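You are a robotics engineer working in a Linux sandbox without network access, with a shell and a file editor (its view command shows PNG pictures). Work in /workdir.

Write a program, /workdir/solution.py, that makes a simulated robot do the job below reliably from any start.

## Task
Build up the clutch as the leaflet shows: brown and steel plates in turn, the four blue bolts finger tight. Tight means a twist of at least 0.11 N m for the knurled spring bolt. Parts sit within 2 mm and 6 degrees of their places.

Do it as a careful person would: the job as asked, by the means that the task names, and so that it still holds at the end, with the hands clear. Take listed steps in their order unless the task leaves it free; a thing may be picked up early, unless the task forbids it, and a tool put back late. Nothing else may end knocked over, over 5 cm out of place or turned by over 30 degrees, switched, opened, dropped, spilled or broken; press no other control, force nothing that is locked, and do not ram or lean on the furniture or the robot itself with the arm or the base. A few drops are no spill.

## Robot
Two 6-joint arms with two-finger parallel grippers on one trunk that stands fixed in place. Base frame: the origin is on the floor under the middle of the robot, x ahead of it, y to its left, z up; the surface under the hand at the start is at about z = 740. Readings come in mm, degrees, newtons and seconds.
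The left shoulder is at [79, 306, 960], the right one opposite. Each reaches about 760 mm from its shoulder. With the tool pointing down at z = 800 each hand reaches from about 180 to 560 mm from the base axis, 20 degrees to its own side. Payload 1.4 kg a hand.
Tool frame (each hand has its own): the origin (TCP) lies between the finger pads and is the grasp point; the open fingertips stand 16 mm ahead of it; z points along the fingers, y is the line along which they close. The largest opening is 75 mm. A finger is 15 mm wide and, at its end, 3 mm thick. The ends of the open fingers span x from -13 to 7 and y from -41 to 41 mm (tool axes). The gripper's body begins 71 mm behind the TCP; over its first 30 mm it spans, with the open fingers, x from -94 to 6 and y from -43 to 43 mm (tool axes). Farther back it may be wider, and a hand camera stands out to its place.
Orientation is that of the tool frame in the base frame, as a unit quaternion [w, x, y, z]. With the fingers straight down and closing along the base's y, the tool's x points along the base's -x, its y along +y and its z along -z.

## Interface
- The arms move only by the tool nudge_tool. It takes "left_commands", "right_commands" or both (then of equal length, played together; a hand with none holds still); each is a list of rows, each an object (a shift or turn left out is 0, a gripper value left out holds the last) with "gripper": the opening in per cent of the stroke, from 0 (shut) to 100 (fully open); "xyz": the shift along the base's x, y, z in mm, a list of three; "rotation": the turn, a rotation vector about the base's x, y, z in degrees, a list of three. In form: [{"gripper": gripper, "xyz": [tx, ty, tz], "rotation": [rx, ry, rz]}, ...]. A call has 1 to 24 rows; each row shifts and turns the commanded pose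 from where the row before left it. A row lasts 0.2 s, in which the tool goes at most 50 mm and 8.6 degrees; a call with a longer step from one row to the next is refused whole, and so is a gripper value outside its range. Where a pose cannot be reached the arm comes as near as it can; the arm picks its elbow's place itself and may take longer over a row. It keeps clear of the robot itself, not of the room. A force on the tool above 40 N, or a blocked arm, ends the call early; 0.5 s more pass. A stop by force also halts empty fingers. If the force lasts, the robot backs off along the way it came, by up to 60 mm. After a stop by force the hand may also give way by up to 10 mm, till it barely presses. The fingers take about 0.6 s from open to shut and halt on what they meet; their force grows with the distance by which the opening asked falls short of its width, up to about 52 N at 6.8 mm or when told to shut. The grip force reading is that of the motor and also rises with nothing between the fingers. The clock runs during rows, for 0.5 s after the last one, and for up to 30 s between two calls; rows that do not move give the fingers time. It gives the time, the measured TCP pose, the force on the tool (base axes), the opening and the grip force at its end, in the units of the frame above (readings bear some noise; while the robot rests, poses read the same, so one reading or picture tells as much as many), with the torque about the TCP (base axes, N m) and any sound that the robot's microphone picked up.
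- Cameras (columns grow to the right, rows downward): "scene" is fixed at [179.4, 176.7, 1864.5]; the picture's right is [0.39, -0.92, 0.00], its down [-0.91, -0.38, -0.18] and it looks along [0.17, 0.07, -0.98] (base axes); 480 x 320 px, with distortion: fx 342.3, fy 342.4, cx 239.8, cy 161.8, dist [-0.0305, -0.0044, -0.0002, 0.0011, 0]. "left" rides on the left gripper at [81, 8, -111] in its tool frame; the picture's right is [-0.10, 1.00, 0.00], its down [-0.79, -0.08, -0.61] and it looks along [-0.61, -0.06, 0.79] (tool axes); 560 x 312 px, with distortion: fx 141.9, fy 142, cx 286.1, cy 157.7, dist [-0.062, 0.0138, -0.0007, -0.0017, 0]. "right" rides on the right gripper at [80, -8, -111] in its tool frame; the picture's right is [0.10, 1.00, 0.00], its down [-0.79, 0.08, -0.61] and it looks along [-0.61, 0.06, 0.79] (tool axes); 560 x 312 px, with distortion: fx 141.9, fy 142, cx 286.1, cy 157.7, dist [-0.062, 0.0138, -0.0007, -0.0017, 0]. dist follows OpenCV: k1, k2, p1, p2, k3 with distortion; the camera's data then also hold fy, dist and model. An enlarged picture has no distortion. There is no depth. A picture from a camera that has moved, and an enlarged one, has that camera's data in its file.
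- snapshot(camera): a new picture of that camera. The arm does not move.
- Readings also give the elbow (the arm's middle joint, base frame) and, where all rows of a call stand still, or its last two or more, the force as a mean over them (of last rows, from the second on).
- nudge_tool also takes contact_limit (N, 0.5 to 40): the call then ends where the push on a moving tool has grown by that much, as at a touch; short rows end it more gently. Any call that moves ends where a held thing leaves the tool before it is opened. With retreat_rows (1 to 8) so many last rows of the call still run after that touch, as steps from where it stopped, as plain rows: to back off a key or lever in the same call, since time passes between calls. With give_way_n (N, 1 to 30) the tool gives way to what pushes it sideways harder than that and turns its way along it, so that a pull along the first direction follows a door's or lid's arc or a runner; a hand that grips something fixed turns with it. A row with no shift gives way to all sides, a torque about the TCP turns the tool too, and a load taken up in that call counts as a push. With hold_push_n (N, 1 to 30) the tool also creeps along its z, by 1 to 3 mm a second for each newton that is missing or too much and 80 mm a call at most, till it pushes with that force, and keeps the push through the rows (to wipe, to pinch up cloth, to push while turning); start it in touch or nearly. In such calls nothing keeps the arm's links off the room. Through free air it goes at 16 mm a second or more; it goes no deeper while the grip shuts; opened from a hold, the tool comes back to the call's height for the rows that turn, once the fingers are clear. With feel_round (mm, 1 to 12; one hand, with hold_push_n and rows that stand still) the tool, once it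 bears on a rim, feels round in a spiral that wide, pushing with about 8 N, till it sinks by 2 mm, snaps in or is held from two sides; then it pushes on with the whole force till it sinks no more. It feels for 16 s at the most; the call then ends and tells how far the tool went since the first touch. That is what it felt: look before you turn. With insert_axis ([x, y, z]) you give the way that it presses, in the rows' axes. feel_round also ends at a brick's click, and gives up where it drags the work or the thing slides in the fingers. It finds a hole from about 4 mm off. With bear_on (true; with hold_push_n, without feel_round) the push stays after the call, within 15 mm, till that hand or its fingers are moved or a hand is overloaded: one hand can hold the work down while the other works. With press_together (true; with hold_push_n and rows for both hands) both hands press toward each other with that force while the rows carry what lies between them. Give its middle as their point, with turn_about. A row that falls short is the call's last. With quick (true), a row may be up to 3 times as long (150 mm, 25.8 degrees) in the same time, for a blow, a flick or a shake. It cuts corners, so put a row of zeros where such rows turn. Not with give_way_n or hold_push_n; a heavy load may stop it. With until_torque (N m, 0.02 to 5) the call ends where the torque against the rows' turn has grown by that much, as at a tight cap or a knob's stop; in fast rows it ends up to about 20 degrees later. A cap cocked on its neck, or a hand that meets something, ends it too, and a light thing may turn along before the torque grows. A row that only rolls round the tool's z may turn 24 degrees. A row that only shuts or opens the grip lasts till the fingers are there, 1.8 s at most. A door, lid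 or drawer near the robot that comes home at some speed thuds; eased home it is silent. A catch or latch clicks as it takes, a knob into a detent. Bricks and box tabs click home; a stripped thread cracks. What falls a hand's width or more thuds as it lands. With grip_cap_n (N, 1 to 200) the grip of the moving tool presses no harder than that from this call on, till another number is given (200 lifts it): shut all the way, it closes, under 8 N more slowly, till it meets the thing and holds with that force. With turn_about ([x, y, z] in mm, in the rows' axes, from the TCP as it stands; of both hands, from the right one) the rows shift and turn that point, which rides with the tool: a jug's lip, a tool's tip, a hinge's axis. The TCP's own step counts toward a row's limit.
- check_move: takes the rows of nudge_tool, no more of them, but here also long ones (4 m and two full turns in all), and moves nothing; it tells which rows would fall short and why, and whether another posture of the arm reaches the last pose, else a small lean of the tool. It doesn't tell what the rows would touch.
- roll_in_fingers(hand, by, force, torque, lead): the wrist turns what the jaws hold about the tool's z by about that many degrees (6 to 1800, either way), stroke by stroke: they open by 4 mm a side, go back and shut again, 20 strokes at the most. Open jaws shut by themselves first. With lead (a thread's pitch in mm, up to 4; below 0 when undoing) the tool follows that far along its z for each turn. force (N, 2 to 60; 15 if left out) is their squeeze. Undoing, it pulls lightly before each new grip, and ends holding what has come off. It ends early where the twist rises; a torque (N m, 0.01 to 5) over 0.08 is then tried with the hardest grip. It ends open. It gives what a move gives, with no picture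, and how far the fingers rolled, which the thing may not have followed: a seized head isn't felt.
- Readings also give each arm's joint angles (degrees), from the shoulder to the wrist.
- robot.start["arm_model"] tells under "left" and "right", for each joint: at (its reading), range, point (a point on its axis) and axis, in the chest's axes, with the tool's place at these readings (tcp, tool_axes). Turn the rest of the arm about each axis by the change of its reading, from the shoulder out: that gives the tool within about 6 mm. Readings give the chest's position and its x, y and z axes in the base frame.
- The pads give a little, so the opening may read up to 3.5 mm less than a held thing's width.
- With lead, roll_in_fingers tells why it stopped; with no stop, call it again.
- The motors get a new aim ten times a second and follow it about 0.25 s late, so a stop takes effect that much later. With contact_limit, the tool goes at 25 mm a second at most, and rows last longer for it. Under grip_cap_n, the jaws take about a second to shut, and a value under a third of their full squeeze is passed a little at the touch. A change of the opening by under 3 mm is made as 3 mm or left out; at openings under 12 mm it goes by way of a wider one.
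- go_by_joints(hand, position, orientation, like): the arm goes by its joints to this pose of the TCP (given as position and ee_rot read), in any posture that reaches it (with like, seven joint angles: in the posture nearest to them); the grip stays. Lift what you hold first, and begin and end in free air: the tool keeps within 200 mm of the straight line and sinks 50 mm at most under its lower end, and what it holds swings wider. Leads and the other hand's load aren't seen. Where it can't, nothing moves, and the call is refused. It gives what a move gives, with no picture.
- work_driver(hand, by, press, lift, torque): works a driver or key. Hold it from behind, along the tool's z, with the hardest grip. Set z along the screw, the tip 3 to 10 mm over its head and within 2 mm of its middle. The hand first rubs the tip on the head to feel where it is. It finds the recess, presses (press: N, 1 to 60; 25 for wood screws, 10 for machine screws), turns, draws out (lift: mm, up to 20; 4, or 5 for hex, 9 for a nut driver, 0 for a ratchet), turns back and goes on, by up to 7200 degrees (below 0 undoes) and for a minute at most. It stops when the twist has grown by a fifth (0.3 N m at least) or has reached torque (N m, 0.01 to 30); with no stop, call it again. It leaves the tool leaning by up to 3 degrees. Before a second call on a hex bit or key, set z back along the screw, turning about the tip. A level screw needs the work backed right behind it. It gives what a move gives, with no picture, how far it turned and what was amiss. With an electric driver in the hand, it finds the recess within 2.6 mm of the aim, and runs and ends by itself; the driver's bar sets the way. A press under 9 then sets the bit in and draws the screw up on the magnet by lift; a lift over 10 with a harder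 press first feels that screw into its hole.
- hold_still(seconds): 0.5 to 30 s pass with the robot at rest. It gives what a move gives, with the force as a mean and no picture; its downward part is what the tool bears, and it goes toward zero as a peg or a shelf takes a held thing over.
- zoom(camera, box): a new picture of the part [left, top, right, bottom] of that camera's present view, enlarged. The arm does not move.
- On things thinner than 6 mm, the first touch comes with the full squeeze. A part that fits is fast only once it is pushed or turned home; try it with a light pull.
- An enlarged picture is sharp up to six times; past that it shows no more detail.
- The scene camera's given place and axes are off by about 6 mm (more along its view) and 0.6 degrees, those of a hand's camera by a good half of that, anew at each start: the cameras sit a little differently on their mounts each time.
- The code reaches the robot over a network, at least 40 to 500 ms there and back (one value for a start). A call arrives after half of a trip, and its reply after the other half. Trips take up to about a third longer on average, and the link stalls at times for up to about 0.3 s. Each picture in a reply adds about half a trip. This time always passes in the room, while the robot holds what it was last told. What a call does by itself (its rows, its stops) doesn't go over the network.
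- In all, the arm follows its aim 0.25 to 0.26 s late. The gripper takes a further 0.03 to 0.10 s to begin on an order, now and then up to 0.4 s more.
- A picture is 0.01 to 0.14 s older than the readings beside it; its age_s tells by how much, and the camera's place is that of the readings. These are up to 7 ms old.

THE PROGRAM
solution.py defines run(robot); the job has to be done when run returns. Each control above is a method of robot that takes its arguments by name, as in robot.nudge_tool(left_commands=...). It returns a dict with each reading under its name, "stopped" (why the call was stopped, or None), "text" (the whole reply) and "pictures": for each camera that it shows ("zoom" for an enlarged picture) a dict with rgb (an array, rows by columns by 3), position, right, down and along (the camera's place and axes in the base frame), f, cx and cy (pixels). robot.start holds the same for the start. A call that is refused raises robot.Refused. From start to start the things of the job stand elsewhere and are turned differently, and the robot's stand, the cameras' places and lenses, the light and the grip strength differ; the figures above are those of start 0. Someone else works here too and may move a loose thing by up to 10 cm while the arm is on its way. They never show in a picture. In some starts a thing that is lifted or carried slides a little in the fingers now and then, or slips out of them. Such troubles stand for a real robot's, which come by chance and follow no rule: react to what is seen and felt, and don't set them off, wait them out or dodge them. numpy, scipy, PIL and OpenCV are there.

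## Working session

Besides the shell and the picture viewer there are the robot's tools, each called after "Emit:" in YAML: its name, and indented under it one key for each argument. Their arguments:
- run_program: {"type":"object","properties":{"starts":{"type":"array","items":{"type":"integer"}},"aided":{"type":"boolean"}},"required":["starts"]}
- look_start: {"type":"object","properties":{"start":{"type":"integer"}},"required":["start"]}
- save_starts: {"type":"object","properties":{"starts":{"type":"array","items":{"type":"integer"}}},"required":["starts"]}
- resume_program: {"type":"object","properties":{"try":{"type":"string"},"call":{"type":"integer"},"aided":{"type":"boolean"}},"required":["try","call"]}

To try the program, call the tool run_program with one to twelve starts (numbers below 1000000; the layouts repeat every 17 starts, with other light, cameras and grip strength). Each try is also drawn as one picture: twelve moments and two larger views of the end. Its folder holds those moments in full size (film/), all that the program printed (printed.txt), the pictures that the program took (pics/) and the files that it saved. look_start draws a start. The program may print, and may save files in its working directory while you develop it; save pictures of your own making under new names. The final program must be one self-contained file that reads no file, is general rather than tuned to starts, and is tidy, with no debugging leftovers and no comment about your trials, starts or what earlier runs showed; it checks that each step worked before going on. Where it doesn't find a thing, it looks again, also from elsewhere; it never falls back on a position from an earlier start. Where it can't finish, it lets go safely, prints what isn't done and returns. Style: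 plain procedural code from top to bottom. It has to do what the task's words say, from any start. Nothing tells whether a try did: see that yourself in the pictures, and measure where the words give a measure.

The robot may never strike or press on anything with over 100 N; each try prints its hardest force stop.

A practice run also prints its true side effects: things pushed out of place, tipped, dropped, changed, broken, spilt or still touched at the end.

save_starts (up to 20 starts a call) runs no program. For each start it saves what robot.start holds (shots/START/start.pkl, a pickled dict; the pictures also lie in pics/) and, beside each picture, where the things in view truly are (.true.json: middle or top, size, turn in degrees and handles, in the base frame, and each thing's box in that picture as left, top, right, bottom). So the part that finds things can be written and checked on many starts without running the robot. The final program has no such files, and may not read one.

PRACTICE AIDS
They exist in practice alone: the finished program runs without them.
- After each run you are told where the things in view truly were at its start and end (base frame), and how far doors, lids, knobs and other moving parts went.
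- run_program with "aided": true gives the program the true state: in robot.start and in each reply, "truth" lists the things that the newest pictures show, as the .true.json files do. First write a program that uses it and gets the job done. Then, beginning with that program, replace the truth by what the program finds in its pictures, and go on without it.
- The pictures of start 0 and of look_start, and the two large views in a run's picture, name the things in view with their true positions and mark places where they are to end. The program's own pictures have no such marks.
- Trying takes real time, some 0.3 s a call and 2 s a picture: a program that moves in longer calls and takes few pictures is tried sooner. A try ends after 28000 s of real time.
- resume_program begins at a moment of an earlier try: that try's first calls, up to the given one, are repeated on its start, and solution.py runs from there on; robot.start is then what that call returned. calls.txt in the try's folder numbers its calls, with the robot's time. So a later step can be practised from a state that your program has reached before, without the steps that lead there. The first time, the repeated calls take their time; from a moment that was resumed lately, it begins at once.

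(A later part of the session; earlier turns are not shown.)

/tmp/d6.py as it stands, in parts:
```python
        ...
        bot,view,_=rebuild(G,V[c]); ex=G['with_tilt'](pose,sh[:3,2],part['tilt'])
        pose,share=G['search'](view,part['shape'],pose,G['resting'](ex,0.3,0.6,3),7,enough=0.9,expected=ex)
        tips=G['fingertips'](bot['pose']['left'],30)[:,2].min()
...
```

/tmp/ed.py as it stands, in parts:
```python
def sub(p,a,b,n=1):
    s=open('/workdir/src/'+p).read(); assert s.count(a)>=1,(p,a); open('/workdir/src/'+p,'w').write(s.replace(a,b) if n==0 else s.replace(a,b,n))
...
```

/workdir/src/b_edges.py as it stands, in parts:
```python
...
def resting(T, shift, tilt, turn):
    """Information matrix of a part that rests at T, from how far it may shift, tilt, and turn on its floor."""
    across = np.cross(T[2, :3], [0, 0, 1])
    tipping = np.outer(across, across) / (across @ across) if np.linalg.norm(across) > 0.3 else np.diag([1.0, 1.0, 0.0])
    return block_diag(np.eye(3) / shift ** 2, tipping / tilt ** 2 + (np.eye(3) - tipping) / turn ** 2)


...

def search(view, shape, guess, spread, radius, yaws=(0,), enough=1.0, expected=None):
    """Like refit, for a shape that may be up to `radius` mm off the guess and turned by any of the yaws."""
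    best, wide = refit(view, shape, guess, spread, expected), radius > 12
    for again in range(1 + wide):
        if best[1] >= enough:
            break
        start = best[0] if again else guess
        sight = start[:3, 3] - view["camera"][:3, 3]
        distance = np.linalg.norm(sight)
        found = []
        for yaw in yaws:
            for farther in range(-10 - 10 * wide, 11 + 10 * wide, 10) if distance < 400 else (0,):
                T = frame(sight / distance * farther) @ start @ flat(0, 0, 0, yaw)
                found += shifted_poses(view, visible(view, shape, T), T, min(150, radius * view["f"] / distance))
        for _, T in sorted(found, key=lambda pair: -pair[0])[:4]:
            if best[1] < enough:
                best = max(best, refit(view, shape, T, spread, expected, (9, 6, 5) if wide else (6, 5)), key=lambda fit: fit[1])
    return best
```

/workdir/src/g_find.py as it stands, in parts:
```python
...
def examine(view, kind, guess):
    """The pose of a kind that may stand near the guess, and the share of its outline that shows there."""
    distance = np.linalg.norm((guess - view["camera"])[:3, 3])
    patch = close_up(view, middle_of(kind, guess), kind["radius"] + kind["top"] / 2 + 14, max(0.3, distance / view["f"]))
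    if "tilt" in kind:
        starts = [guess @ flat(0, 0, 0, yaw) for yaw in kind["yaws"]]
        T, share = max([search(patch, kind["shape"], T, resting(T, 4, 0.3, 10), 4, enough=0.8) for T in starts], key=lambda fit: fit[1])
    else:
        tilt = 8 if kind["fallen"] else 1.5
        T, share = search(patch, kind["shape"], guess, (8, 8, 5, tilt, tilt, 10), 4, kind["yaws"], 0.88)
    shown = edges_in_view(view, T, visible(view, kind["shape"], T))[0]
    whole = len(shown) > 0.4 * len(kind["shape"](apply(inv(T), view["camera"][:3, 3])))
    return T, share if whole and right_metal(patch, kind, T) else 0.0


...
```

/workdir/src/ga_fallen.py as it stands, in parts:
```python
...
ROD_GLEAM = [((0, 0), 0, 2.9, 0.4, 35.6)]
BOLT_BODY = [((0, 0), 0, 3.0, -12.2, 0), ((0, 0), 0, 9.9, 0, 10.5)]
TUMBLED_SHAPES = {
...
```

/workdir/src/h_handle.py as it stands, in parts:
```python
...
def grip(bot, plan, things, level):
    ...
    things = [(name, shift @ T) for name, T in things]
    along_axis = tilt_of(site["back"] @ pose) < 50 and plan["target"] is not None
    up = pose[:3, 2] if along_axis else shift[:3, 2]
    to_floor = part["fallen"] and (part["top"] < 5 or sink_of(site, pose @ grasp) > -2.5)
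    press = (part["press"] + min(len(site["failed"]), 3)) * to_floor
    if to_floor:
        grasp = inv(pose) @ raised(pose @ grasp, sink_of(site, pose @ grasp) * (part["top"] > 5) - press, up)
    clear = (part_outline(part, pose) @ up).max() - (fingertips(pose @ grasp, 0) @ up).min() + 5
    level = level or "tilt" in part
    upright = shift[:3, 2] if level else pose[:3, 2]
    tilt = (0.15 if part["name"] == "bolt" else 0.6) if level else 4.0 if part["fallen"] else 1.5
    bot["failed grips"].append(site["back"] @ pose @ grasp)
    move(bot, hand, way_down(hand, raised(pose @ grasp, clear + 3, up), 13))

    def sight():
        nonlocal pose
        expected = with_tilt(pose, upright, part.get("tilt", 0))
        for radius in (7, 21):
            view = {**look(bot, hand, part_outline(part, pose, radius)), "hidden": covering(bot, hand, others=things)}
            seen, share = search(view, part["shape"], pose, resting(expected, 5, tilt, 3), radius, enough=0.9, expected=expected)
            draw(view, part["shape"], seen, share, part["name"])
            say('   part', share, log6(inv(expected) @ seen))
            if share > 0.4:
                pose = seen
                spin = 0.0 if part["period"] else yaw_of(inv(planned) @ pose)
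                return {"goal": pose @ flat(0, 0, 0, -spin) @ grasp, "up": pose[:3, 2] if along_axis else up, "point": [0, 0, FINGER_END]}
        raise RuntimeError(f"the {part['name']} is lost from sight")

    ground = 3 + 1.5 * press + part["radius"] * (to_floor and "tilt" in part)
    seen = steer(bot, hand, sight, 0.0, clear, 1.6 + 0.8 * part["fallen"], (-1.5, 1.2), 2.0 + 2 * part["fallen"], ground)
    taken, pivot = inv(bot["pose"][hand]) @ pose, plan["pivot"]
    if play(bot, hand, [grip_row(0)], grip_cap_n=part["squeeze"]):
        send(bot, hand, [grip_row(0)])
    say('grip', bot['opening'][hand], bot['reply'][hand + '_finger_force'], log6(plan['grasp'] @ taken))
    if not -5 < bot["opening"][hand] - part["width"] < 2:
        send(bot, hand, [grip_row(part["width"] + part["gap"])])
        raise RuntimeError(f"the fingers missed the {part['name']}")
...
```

```bash
cd /workdir; cat > /tmp/e3.py <<'E'
exec(open('/tmp/ed.py').read())
sub('b_edges.py','''def search(view, shape, guess, spread, radius, yaws=(0,), enough=1.0, expected=None):
    """Like refit, for a shape that may be up to `radius` mm off the guess and turned by any of the yaws."""''','''def search(view, shape, guess, spread, radius, yaws=(0,), enough=1.0, expected=None, deep=True):
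    """Like refit, for a shape that may be up to `radius` mm off the guess, also in depth, and turned by any of the yaws."""''')
sub('b_edges.py','if distance < 400 else (0,):','if deep and distance < 400 else (0,):')
sub('g_find.py','resting(T, 4, 0.3, 10), 4, enough=0.8) for T in starts], key=lambda fit: fit[1])','resting(T, 4, 0.3, 10), 4, enough=0.8, deep=False) for T in starts],\n                       key=lambda fit: fit[1])')
sub('ga_fallen.py','0, 3.0, -12.2','0, 2.85, -12.2')
sub('h_handle.py','''            seen, share = search(view, part["shape"], pose, resting(expected, 5, tilt, 3), radius, enough=0.9, expected=expected)''','''            seen, share = search(view, part["shape"], pose, resting(expected, slide, tilt, 3), radius, (0,), 0.9, expected, not tumbled)''')
sub('h_handle.py','''    level = level or "tilt" in part
''','''    tumbled = part.get("tilt", 0) > 0
    level, slide = level or "tilt" in part, 5.0 if not tumbled else 0.5 if part["name"] == "push rod" else 2.0
''')
sub('h_handle.py','(to_floor and "tilt" in part)','(to_floor and tumbled)')
sub('h_handle.py','if share > 0.4:\n                pose = seen','if share > 0.4 - 0.07 * tumbled:\n                pose = seen')
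E
python3 /tmp/e3.py; sed -i "s/G\['resting'\](ex,0.3,0.6,3),7,enough=0.9,expected=ex/G['resting'](ex,.5 if 'rod' in name else 2,0.6,3),7,enough=0.9,expected=ex,deep=False/" /tmp/d6.py;  python3 /tmp/d6.py "bolt,push rod,spring" | sed -e 's/([0-9,]*)//g' -e 's/ t[0-9]* / /g' | cut -c1-150; cat /tmp/p2.py | head -60 | cut -c1-200
```

```text
8 bolt 87 0.92t180 0.64t90 0.51t180 0.50t90 | 0.90 d0 h70, 0.73 d3 h31, 0.82 d5 h0, 
8 bolt 116 0.90t180 0.54t90 0.37t0 0.30t90 | 0.86 d0 h70, 0.66 d1 h32, 0.44 d10 h-6, 
10 bolt 99 0.91t90 0.70t90 0.42t0 0.32t180 | 0.93 d1 h67, 0.73 d5 h23, 0.36 d7 h8, 
10 bolt 147 0.80t90 0.50t90 0.39t0 0.19t180 | 0.84 d1 h69, 0.61 d2 h33, 0.59 d1 h18, 0.57 d2 h1, 0.62 d3 h1, 0.77 d1 h-0, 
14 bolt 89 0.95t180 0.82t90 0.31t90 | 0.97 d1 h62, 0.66 d7 h37, 0.74 d2 h27, 0.79 d2 h1, 0.83 d1 h1, 
8 bolt 175 0.80t90 0.42t180 0.32t0 | 0.79 d1 h70, 
14 bolt 149 0.73t90 0.30t0 | 0.74 d3 h63, 
14 bolt 152 0.66t90 0.42t0 0.35t180 | 0.65 d2 h59, 
1 push rod 123 0.74t90 0.69t90 0.68t0 0.57t0 | 0.44 d1 h91, 0.35 d2 h47, 
6 spring 175 0.84t90 0.81t90 0.61t90 0.35t0 | 0.81 d2 h63, 0.59 d1 h26, 0.64 d1 h0, 0.60 d1 h0, 
6 spring 223 0.78t90 0.75t90 0.58t90 0.26t0 | 0.79 d1 h63, 0.61 d1 h31, 0.68 d1 h24, 0.67 d4 h2, 0.58 d3 h16, 
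6 spring 276 0.77t90 0.77t90 0.58t90 0.37t0 | 0.76 d7 h60, 
import sys; sys.path.insert(0,'/tmp')
from p1 import *
inv,rot,frame=G['inv'],G['rot'],G['frame']
rng=np.random.default_rng(int(sys.argv[1]))
CASES=[('spring',90),('bolt',90),('bolt',180),('push rod',90),('pusher',123),('washer',0),('brown plate',0),('steel plate',25),('pressure plate',0)]
for name,tilt in [CASES[int(k)] for k in sys.argv[2]]:
  out=[]; t0=time.time()
  for s in range(17):
    bot=layout(s); n=sum(st[0]==name for st in bot['steps']); skip=rng.integers(n)
    while bot['steps'][0][0]!=name or skip:
        skip-=bot['steps'][0][0]==name; advance(bot)
    _,spot,h=bot['steps'][0]; src=bot['places'][name].pop(0); bot['vacated'].append((name,src))
    part=G['fallen_parts'](name,tilt)[0]; b=bot['places']['basket'][0]
    for _ in range(200):
        u=rng.uniform(0,.6); xy=src[:2,3]*(1-u)+u*b[:2,3]+rng.normal(0,25,2)
        A=rng.choice(np.array(G['attitudes_of'](part,tilt,4))); place=flat(*xy,740,rng.uniform(0,360))@A
        if G['apart'](place,b)>80+part['radius']+12 and all(G['apart'](place,T)>part['radius']+K[o]['radius']+8 for o,T in G['noted_parts'](bot)+[e for e in bot['vacated'] if e[0] in G['SOCKET_TOPS']]
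    things=[e for e in G['noted_parts'](bot) if e[0] in G['SMALL_PARTS']]; txt='%d:L%d '%(s,G['distance_from']('left',place))
    for hop in range(4):
        L=[]; G['say']=lambda *a:L.append(a)
        try: p=G['choose_route'](bot,part,place,things,G['basket_target'](bot,part,spot),G['distance_from']('left',place)>635); a=L[-1]
        except RuntimeError: txt+='NONE'; break
        txt+='%s%s%d/%d/%d '%('R'*(p['hand']=='right'),'D' if p['target'] and p['target']['guided'] else 'S' if p['target'] else 'E' if p['part']['width']!=part['width'] else 'H',a[9],a[-2],a[-1])
        if p['target']: break
        c,k,hd,ln=G['plan_laying'](part,p['grasp'][2,:3],G['floor_costs'](bot,p['hand']),G['floor_costs'](bot,'left'))
        place=G['clearings'](bot)[k]@G['grasp_pose'](G['FINGERTIPS'],hd,ln)@inv(p['grasp']); t=G['tilt_of'](place)
        tl=(0 if t<44 else 55 if t<85 else 123) if name=='pusher' else 90 if t<125 else 180
        txt+='k%dt%d '%(k,t); part=G['fallen_parts'](name,tl)[0]
        place=frame(place[:3,3],rot(2,G['bearing_of'](place[:3,2])+rng.normal(0,5))@rot(1,tl)); place=G['raised'](place,744-G['lowest_of'](part,place))
    out.append(txt)
  print(name,tilt,'%.0fs'%(time.time()-t0),'| '.join(out),flush=True)
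```

```bash
cd /workdir && ls && wc -l src/* && cat build.sh
```

```text
build.sh
explore_lib.py
old
pics
runs
shots
solution.py
src
start0
tools
    78 src/a_geom.py
   255 src/b_edges.py
    47 src/c_arm.py
   261 src/d_shapes.py
   168 src/e_motion.py
    90 src/f_look.py
   229 src/g_find.py
   144 src/ga_fallen.py
   531 src/h_handle.py
    93 src/ha_seat.py
   145 src/i_bolts.py
   100 src/j_main.py
    64 src/z_dev.py
  2205 total
#!/bin/bash
# usage: build.sh extra files...  (concatenates $(ls src/[a-y]*_*.py | LC_ALL=C sort), dev hooks and the given files into solution.py)
cd /workdir; cat $(ls src/[a-y]*_*.py | LC_ALL=C sort) src/z_dev.py "$@" > solution.py; python3 -c "import ast;ast.parse(open('solution.py').read())"
```

```bash
cd /workdir && cat src/a_geom.py src/b_edges.py src/c_arm.py
```

```text
from functools import partial

import cv2
import numpy as np
from scipy.linalg import block_diag
from scipy.spatial.transform import Rotation


# ---------------------------------------------------------------- geometry

def rot(axis, degrees):
    """Rotation matrix about the x, y or z axis (0, 1, 2)."""
    c, s = np.cos(np.radians(degrees)), np.sin(np.radians(degrees))
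    i, j = (axis + 1) % 3, (axis + 2) % 3
    R = np.eye(3)
    R[i, i], R[i, j], R[j, i], R[j, j] = c, -s, s, c
    return R


def frame(position=(0, 0, 0), R=None):
    T = np.eye(4)
    T[:3, 3] = position
    if R is not None:
        T[:3, :3] = R
    return T


def inv(T):
    return frame(-T[:3, :3].T @ T[:3, 3], T[:3, :3].T)


def apply(T, points):
    return np.asarray(points, float) @ T[:3, :3].T + T[:3, 3]


def exp6(v):
    """Frame of a shift (mm) and a rotation vector (degrees)."""
    return frame(v[:3], cv2.Rodrigues(np.radians(np.asarray(v[3:], float)))[0])


def log6(T):
    return np.r_[T[:3, 3], Rotation.from_matrix(T[:3, :3]).as_rotvec(degrees=True)]


def flat(x, y, z, yaw=0.0):
    return frame((x, y, z), rot(2, yaw))


def yaw_of(T):
    return np.degrees(np.arctan2(T[1, 0] - T[0, 1], T[0, 0] + T[1, 1]))


def tilt_of(T):
    return float(np.degrees(np.arccos(np.clip(T[2, 2], -1, 1))))


def with_tilt(T, up, tilt):
    """The pose, turned about its origin till its z makes this angle with `up`."""
    across = np.cross(up, T[:3, 2])
    turn = (tilt - np.degrees(np.arctan2(np.linalg.norm(across), up @ T[:3, 2]))) * across / max(1e-9, np.linalg.norm(across))
    return frame(T[:3, 3], exp6(np.r_[0, 0, 0, turn])[:3, :3] @ T[:3, :3])


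def angle_between(A, B):
    return float(np.degrees(np.arccos(np.clip((np.sum(A[:3, :3] * B[:3, :3]) - 1) / 2, -1, 1))))


def apart(A, B):
    """The level distance between two poses."""
    return float(np.linalg.norm((A - B)[:2, 3]))


def wrap(angle, period=360.0):
    return (angle + period / 2) % period - period / 2


def polar(radius, degrees, z=0.0):
    return np.array([radius * np.cos(np.radians(degrees)), radius * np.sin(np.radians(degrees)), z])


# ---------------------------------------------------------------- fitting shapes to pictures
# An edge sample is a row: point (3), tangent (3), colour weights (3).  The weighted colour is
# higher on the tangent's left as seen from outside; weights of zero accept any contrast.

LIGHT = np.array([1.0, 1.0, 1.0]) / 3
RED = np.array([1.0, -0.6, -0.4])
BLUE = np.array([-0.7, -0.3, 1.0])
NOT_GREEN = np.array([0.6, -1.0, 0.4])
BROWN = np.array([1.0, -1.4, 0.3])
GREEN = -NOT_GREEN
WARM = np.array([1.0, -0.2, -0.1])
BRASS = np.array([1.0, -0.8, -0.2])
PALE = np.array([0.0, 0.0, 1.0])
ANY = np.zeros(3)


def arc(radius, z, colour, centre=(0, 0), start=0.0, end=360.0, step=1.5):
    """Samples of a level arc; the colour is higher inside it."""
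    count = max(2, int(np.radians(end - start) * radius / step))
    a = np.radians(start + (np.arange(count) + 0.5) / count * (end - start))
    c, s, zero = np.cos(a), np.sin(a), np.zeros(count)
    return np.c_[centre[0] + radius * c, centre[1] + radius * s, zero + z, -s, c, zero, np.tile(colour, (count, 1))]


def line(a, b, colour, step=1.5):
    a, b = np.asarray(a, float), np.asarray(b, float)
    length = np.linalg.norm(b - a)
    count = max(1, int(round(length / step)))
    along = (np.arange(count)[:, None] + 0.5) / count
    return np.c_[a + along * (b - a), np.tile((b - a) / length, (count, 1)), np.tile(colour, (count, 1))]


def repeated(edges, count, first=0.0):
    """The samples, repeated evenly round the z axis."""
    turns = [rot(2, first + 360.0 * i / count).T for i in range(count)]
    return np.vstack([np.c_[edges[:, :3] @ R, edges[:, 3:6] @ R, edges[:, 6:]] for R in turns])


def bearing_of(eye, centre=(0, 0)):
    return np.degrees(np.arctan2(eye[1] - centre[1], eye[0] - centre[0]))


def flanks(radius, low, high, colour, eye, centre=(0, 0), step=1.0):
    """The two outline edges of an upright cylinder seen from the eye; the colour is higher inside."""
    middle = np.array([centre[0], centre[1], 0.0])
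    half = np.degrees(np.arccos(min(1.0, radius / max(1e-6, np.hypot(*(eye[:2] - middle[:2]))))))
    a = bearing_of(eye, centre)
    return np.vstack([line(middle + polar(radius, a + half, low), middle + polar(radius, a + half, high), colour, step),
                      line(middle + polar(radius, a - half, high), middle + polar(radius, a - half, low), colour, step)])


def near_arc(radius, z, colour, eye, centre=(0, 0), half=70.0, step=1.0):
    a = bearing_of(eye, centre)
    return arc(radius, z, colour, centre, a - half, a + half, step)


def far_arc(radius, z, colour, eye, centre=(0, 0), half=90.0, step=1.0):
    a = bearing_of(eye, centre) + 180
    return arc(radius, z, colour, centre, a - half, a + half, step)


def behind_tube(points, eye, outer, low, high, inner=0.0, centre=(0, 0)):
    """Which points are hidden from the eye by an upright tube or cylinder."""
    ray = eye - points
    start = points[:, :2] - centre
    rise = np.where(np.abs(ray[:, 2]) < 1e-6, 1e-6, ray[:, 2])
    t0, t1 = (low - points[:, 2]) / rise, (high - points[:, 2]) / rise
    first = np.maximum(np.minimum(t0, t1), 1.2 / np.linalg.norm(ray, axis=1))
    last = np.minimum(np.maximum(t0, t1), 1.0)
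    nearest = np.clip(-(start * ray[:, :2]).sum(1) / np.maximum((ray[:, :2] ** 2).sum(1), 1e-9), first, last)
    least, at_first, at_last = [np.linalg.norm(start + t[:, None] * ray[:, :2], axis=1) for t in (nearest, first, last)]
    return (first < last) & (least < outer) & (np.maximum(at_first, at_last) > inner)


def behind_solids(points, eye, solids):
    """Which points are hidden from the eye by upright tubes, each (centre, inner, outer, low, high)."""
    covered = np.zeros(len(points), bool)
    for centre, inner, outer, low, high in solids:
        covered |= behind_tube(points, eye, outer + 0.5, low, high, inner - 0.5, centre)
    return covered


# A view is an undistorted picture: its image, focal length, centre, the camera's pose, and a test for covered points.

def softened(rgb):
    return cv2.GaussianBlur(np.asarray(rgb, np.float32), (0, 0), 0.7)


def project(view, points):
    seen = apply(inv(view["camera"]), points)
    return seen[..., :2] / np.maximum(seen[..., 2:], 1.0) * view["f"] + view["centre"]


def ray_of(view, pixel):
    ray = view["camera"][:3, :3] @ np.r_[(pixel - view["centre"]) / view["f"], 1.0]
    return ray / np.linalg.norm(ray)


def sample(image, pixels):
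    shape = pixels.shape[:-1]
    grid = pixels.reshape(shape[0], -1, 2).astype(np.float32)
    return cv2.remap(image, grid, None, cv2.INTER_LINEAR, borderMode=cv2.BORDER_REPLICATE).reshape(*shape, -1)


def in_picture(view, pixels, margin=3):
    height, width = view["image"].shape[:2]
    return (pixels > margin).all(-1) & (pixels[..., 0] < width - 1 - margin) & (pixels[..., 1] < height - 1 - margin)


def close_up(view, point, half, detail):
    """What lies within `half` mm of a point, as a camera turned toward it would show it with `detail` mm to a pixel."""
    toward = apply(inv(view["camera"]), point)
    distance = np.linalg.norm(toward)
    R = Rotation.align_vectors([toward], [[0, 0, 1]])[0].as_matrix()
    size, fine = int(2 * half / detail), int(np.ceil(0.8 * detail * view["f"] / toward[2].clip(0.3 * distance)))
    lenses = [np.array([[f, 0, u], [0, f, v], [0, 0, 1]]) for f, (u, v) in
              ((view["f"], view["centre"]), (fine * distance / detail, [(size * fine - 1) / 2] * 2))]
    image = cv2.warpPerspective(view["image"], lenses[0] @ R @ np.linalg.inv(lenses[1]), (size * fine,) * 2,
                                flags=cv2.INTER_LINEAR | cv2.WARP_INVERSE_MAP, borderMode=cv2.BORDER_REPLICATE)
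    return {"image": softened(cv2.resize(image, (size, size), interpolation=cv2.INTER_AREA)), "f": distance / detail,
            "centre": np.full(2, (size - 1) / 2), "camera": view["camera"] @ frame(R=R), "hidden": view["hidden"], "slopes": {}}


def visible(view, shape, T):
    """The samples of a shape at T that nothing covers.  shape(eye) gives them all, for an eye in the shape's frame."""
    edges = shape(apply(inv(T), view["camera"][:3, 3]))
    return edges[~view["hidden"](apply(T, edges[:, :3]))]


def edges_in_view(view, T, edges):
    """The samples that fall into the picture, with their pixels and normals."""
    points = apply(T, edges[:, :3])
    pixels, depth = project(view, points), apply(inv(view["camera"]), points)[:, 2]
    tangent = project(view, points + 0.1 * edges[:, 3:6] @ T[:3, :3].T) - pixels
    length = np.linalg.norm(tangent, axis=1)
    keep = in_picture(view, pixels) & (depth > 20) & (length * depth > 0.02 * view["f"])
    tangent = tangent[keep] / length[keep, None]
    return edges[keep], pixels[keep], np.c_[tangent[:, 1], -tangent[:, 0]]


def match_edges(view, pixels, normals, colours, reach):
    """For each sample, the offset along its normal to the best edge within reach, and that edge's strength."""
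    steps = np.arange(-np.ceil(reach) - 2, np.ceil(reach) + 3)
    along = np.c_[-normals[:, 1], normals[:, 0]]
    where = pixels[:, None] + steps[None, :, None] * normals[:, None]
    profile = sum(sample(view["image"], where + k * along[:, None]) for k in (-1.2, 0.0, 1.2)) / 3
    slope = (profile[:, 2:] - profile[:, :-2]) / 2
    signed = np.abs(colours).sum(1) > 0
    response = np.where(signed[:, None], (slope * colours[:, None]).sum(2), np.linalg.norm(slope, axis=2) / 1.7)
    before, at, after = response[:, :-2], response[:, 1:-1], response[:, 2:]
    strength = at / (profile[:, 2:-2].mean(2) + 25)
    peak = (at >= before) & (at > after) & (strength > 0.008)
    rating = np.where(peak, np.sqrt(np.maximum(strength, 0)) * np.exp(-0.5 * (steps[2:-2] / (0.75 * reach)) ** 2), 0)
    rows, best = np.arange(len(pixels)), rating.argmax(1)
    b, m, a = before[rows, best], at[rows, best], after[rows, best]
    offset = steps[2:-2][best] + np.clip(0.5 * (b - a) / np.minimum(b - 2 * m + a, -1e-6), -0.5, 0.5)
    return offset, np.where(rating[rows, best] > 0, strength[rows, best], 0.0)


def fit_edges(view, edges, T, spread, reaches, expected):
    """Moves the pose T till the samples lie on the picture's edges, looking less far (in pixels) in each round.
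    It is drawn toward `expected`, with `spread` as its standard deviations or its information matrix.
    Gives the pose and the share of samples that met an edge."""
    prior = np.diag(1.0 / np.asarray(spread, float) ** 2) if np.ndim(spread) == 1 else spread
    for reach in reaches:
        shown, pixels, normals = edges_in_view(view, T, edges)
        if len(shown) < 25:
            return T, 0.0
        offset, strength = match_edges(view, pixels, normals, shown[:, 6:], reach)
        seen = inv(view["camera"]) @ T
        points = apply(seen, shown[:, :3])
        pull = (np.c_[normals, -(normals * points[:, :2]).sum(1) / points[:, 2]] * view["f"] / points[:, 2:]) @ seen[:3, :3]
        rows = np.c_[pull, np.radians(np.cross(shown[:, :3], pull))]
        drift, step = log6(inv(expected) @ T), np.zeros(6)
        for width in (1.2 * reach, 0.8 * reach, max(1.2, 0.5 * reach)):
            weight = np.minimum(strength / 0.03, 1.0) * np.maximum(0, 1 - ((offset - rows @ step) / width) ** 2) ** 2
            weight /= max(1.0, 0.5 * reach) ** 2
            step = np.linalg.solve(rows.T @ (rows * weight[:, None]) + prior, rows.T @ (weight * offset) - prior @ drift)
        T = T @ exp6(step)
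    return T, float(((strength > 0) & (np.abs(offset - rows @ step) < np.maximum(1.0, 0.22 * view["f"] / points[:, 2]))).mean())


def resting(T, shift, tilt, turn):
    """Information matrix of a part that rests at T, from how far it may shift, tilt, and turn on its floor."""
    across = np.cross(T[2, :3], [0, 0, 1])
    tipping = np.outer(across, across) / (across @ across) if np.linalg.norm(across) > 0.3 else np.diag([1.0, 1.0, 0.0])
    return block_diag(np.eye(3) / shift ** 2, tipping / tilt ** 2 + (np.eye(3) - tipping) / turn ** 2)


def slope_maps(view, colour, blur):
    """Softened and evened gradients of one colour weighting, kept with the view."""
    key = (tuple(colour), blur)
    if key not in view["slopes"]:
        weights = colour if colour.any() else LIGHT
        plain = cv2.GaussianBlur(view["image"] @ weights.astype(np.float32), (0, 0), blur)
        level = cv2.GaussianBlur(view["image"] @ LIGHT.astype(np.float32), (0, 0), 2 * blur) + 25
        gx, gy = [cv2.Sobel(plain, cv2.CV_32F, *d, scale=blur / 8) / level for d in ((1, 0), (0, 1))]
        size = np.hypot(gx, gy) + 0.03
        view["slopes"][key] = (gx / size, gy / size)
    return view["slopes"][key]


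def shifted_poses(view, edges, T, radius, count=2, blur=2.0):
    """Slides the samples over the picture by up to `radius` pixels; gives the best (likeness, pose) pairs."""
    edges, pixels, normals = edges_in_view(view, T, edges)
    if len(edges) < 25:
        return []
    pick = np.linspace(0, len(edges) - 1, min(len(edges), 220)).astype(int)
    step = max(1, int(round(blur)))
    radius = int(radius) // step * step
    likeness = np.zeros((2 * radius // step + 1,) * 2, np.float32)
    padded = {}
    for (u, v), (nx, ny), colour in zip(np.round(pixels[pick]).astype(int), normals[pick].tolist(), map(tuple, edges[pick, 6:])):
        if colour not in padded:
            padded[colour] = [np.pad(g, radius) for g in slope_maps(view, np.array(colour), blur)]
        gx, gy = [g[v:v + 2 * radius + 1:step, u:u + 2 * radius + 1:step] for g in padded[colour]]
        response = gx * nx + gy * ny
        likeness += response * np.abs(response) if any(colour) else 0.6 * response ** 2
    peaks = np.argwhere(likeness >= cv2.dilate(likeness, np.ones((5, 5), np.uint8)))
    middle, eye = apply(T, edges[:, :3].mean(0)), view["camera"][:3, 3]
    poses = []
    for row, column in peaks[np.argsort(-likeness[tuple(peaks.T)])[:count]]:
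        ray = ray_of(view, project(view, middle) + np.array([column, row]) * step - radius)
        poses.append((float(likeness[row, column]) / len(pick), frame(eye + ray * np.linalg.norm(middle - eye) - middle) @ T))
    return poses


def refit(view, shape, guess, spread, expected=None, first=(12, 9, 6, 5)):
    """The shape's pose near the guess, and the share of its outline that was seen there."""
    T, expected = guess, guess if expected is None else expected
    for reaches in (first, (4, 3, 2, 2)):
        T, share = fit_edges(view, visible(view, shape, T), T, spread, reaches, expected)
    return T, share


def search(view, shape, guess, spread, radius, yaws=(0,), enough=1.0, expected=None, deep=True):
    """Like refit, for a shape that may be up to `radius` mm off the guess, also in depth, and turned by any of the yaws."""
    best, wide = refit(view, shape, guess, spread, expected), radius > 12
    for again in range(1 + wide):
        if best[1] >= enough:
            break
        start = best[0] if again else guess
        sight = start[:3, 3] - view["camera"][:3, 3]
        distance = np.linalg.norm(sight)
        found = []
        for yaw in yaws:
            for farther in range(-10 - 10 * wide, 11 + 10 * wide, 10) if deep and distance < 400 else (0,):
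                T = frame(sight / distance * farther) @ start @ flat(0, 0, 0, yaw)
                found += shifted_poses(view, visible(view, shape, T), T, min(150, radius * view["f"] / distance))
        for _, T in sorted(found, key=lambda pair: -pair[0])[:4]:
            if best[1] < enough:
                best = max(best, refit(view, shape, T, spread, expected, (9, 6, 5) if wide else (6, 5)), key=lambda fit: fit[1])
    return best


# ---------------------------------------------------------------- the arm's kinematics

SIDE = {"left": 1.0, "right": -1.0}
BUILDER, HELPER = "left", "right"
OTHER = {BUILDER: HELPER, HELPER: BUILDER}
TCP = np.array([44.1, 0.0, 166.5])
FOREARM = np.hypot(245.0, 60.0)


def shoulder(hand):
    return np.array([60.0, 300.0 * SIDE[hand], 960.4])


def distance_from(hand, T):
    return np.linalg.norm(T[:2, 3] - shoulder(hand)[:2])


def forward(hand, q):
    s = SIDE[hand]
    R = rot(2, -s * q[0])
    p = shoulder(hand) + R @ [20.0, 0, 0]
    for angle, link in zip(q[1:4], ([0, 0, 264.0], [-60.0, 0, 245.0], [0, 0, 74.2])):
        R = R @ rot(1, angle)
        p = p + R @ link
    R = R @ rot(0, -s * (q[4] - 90)) @ rot(2, -s * q[5])
    return frame(p + R @ TCP, R)


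def inverse(hand, T):
    """Joint angles for a tool pose, or None beyond the arm's length."""
    s = SIDE[hand]
    wrist = T[:3, 3] - T[:3, :3] @ TCP - shoulder(hand)
    heading = np.degrees(np.arctan2(wrist[1], wrist[0]))
    R = rot(2, -heading) @ T[:3, :3]
    pitch = np.degrees(np.arctan2(R[0, 2], R[2, 2])) % 360
    swing = np.degrees(np.arcsin(np.clip(-R[1, 2], -1, 1)))
    roll = np.degrees(np.arctan2(R[1, 0], R[1, 1]))
    x, _, z = rot(2, -heading) @ wrist - rot(1, pitch) @ [0, 0, 74.2] - [20.0, 0, 0]
    cosine = (x * x + z * z - 264.0 ** 2 - FOREARM ** 2) / (2 * 264.0 * FOREARM)
    if abs(cosine) > 1:
        return None
    bend = np.arccos(cosine)
    upper = np.degrees(np.arctan2(x, z) - np.arctan2(FOREARM * np.sin(bend), 264.0 + FOREARM * np.cos(bend)))
    elbow = np.degrees(bend + np.arctan2(60.0, 245.0))
    return np.array([-s * heading, upper, elbow, pitch - upper - elbow, 90 - s * swing, -s * roll])
```

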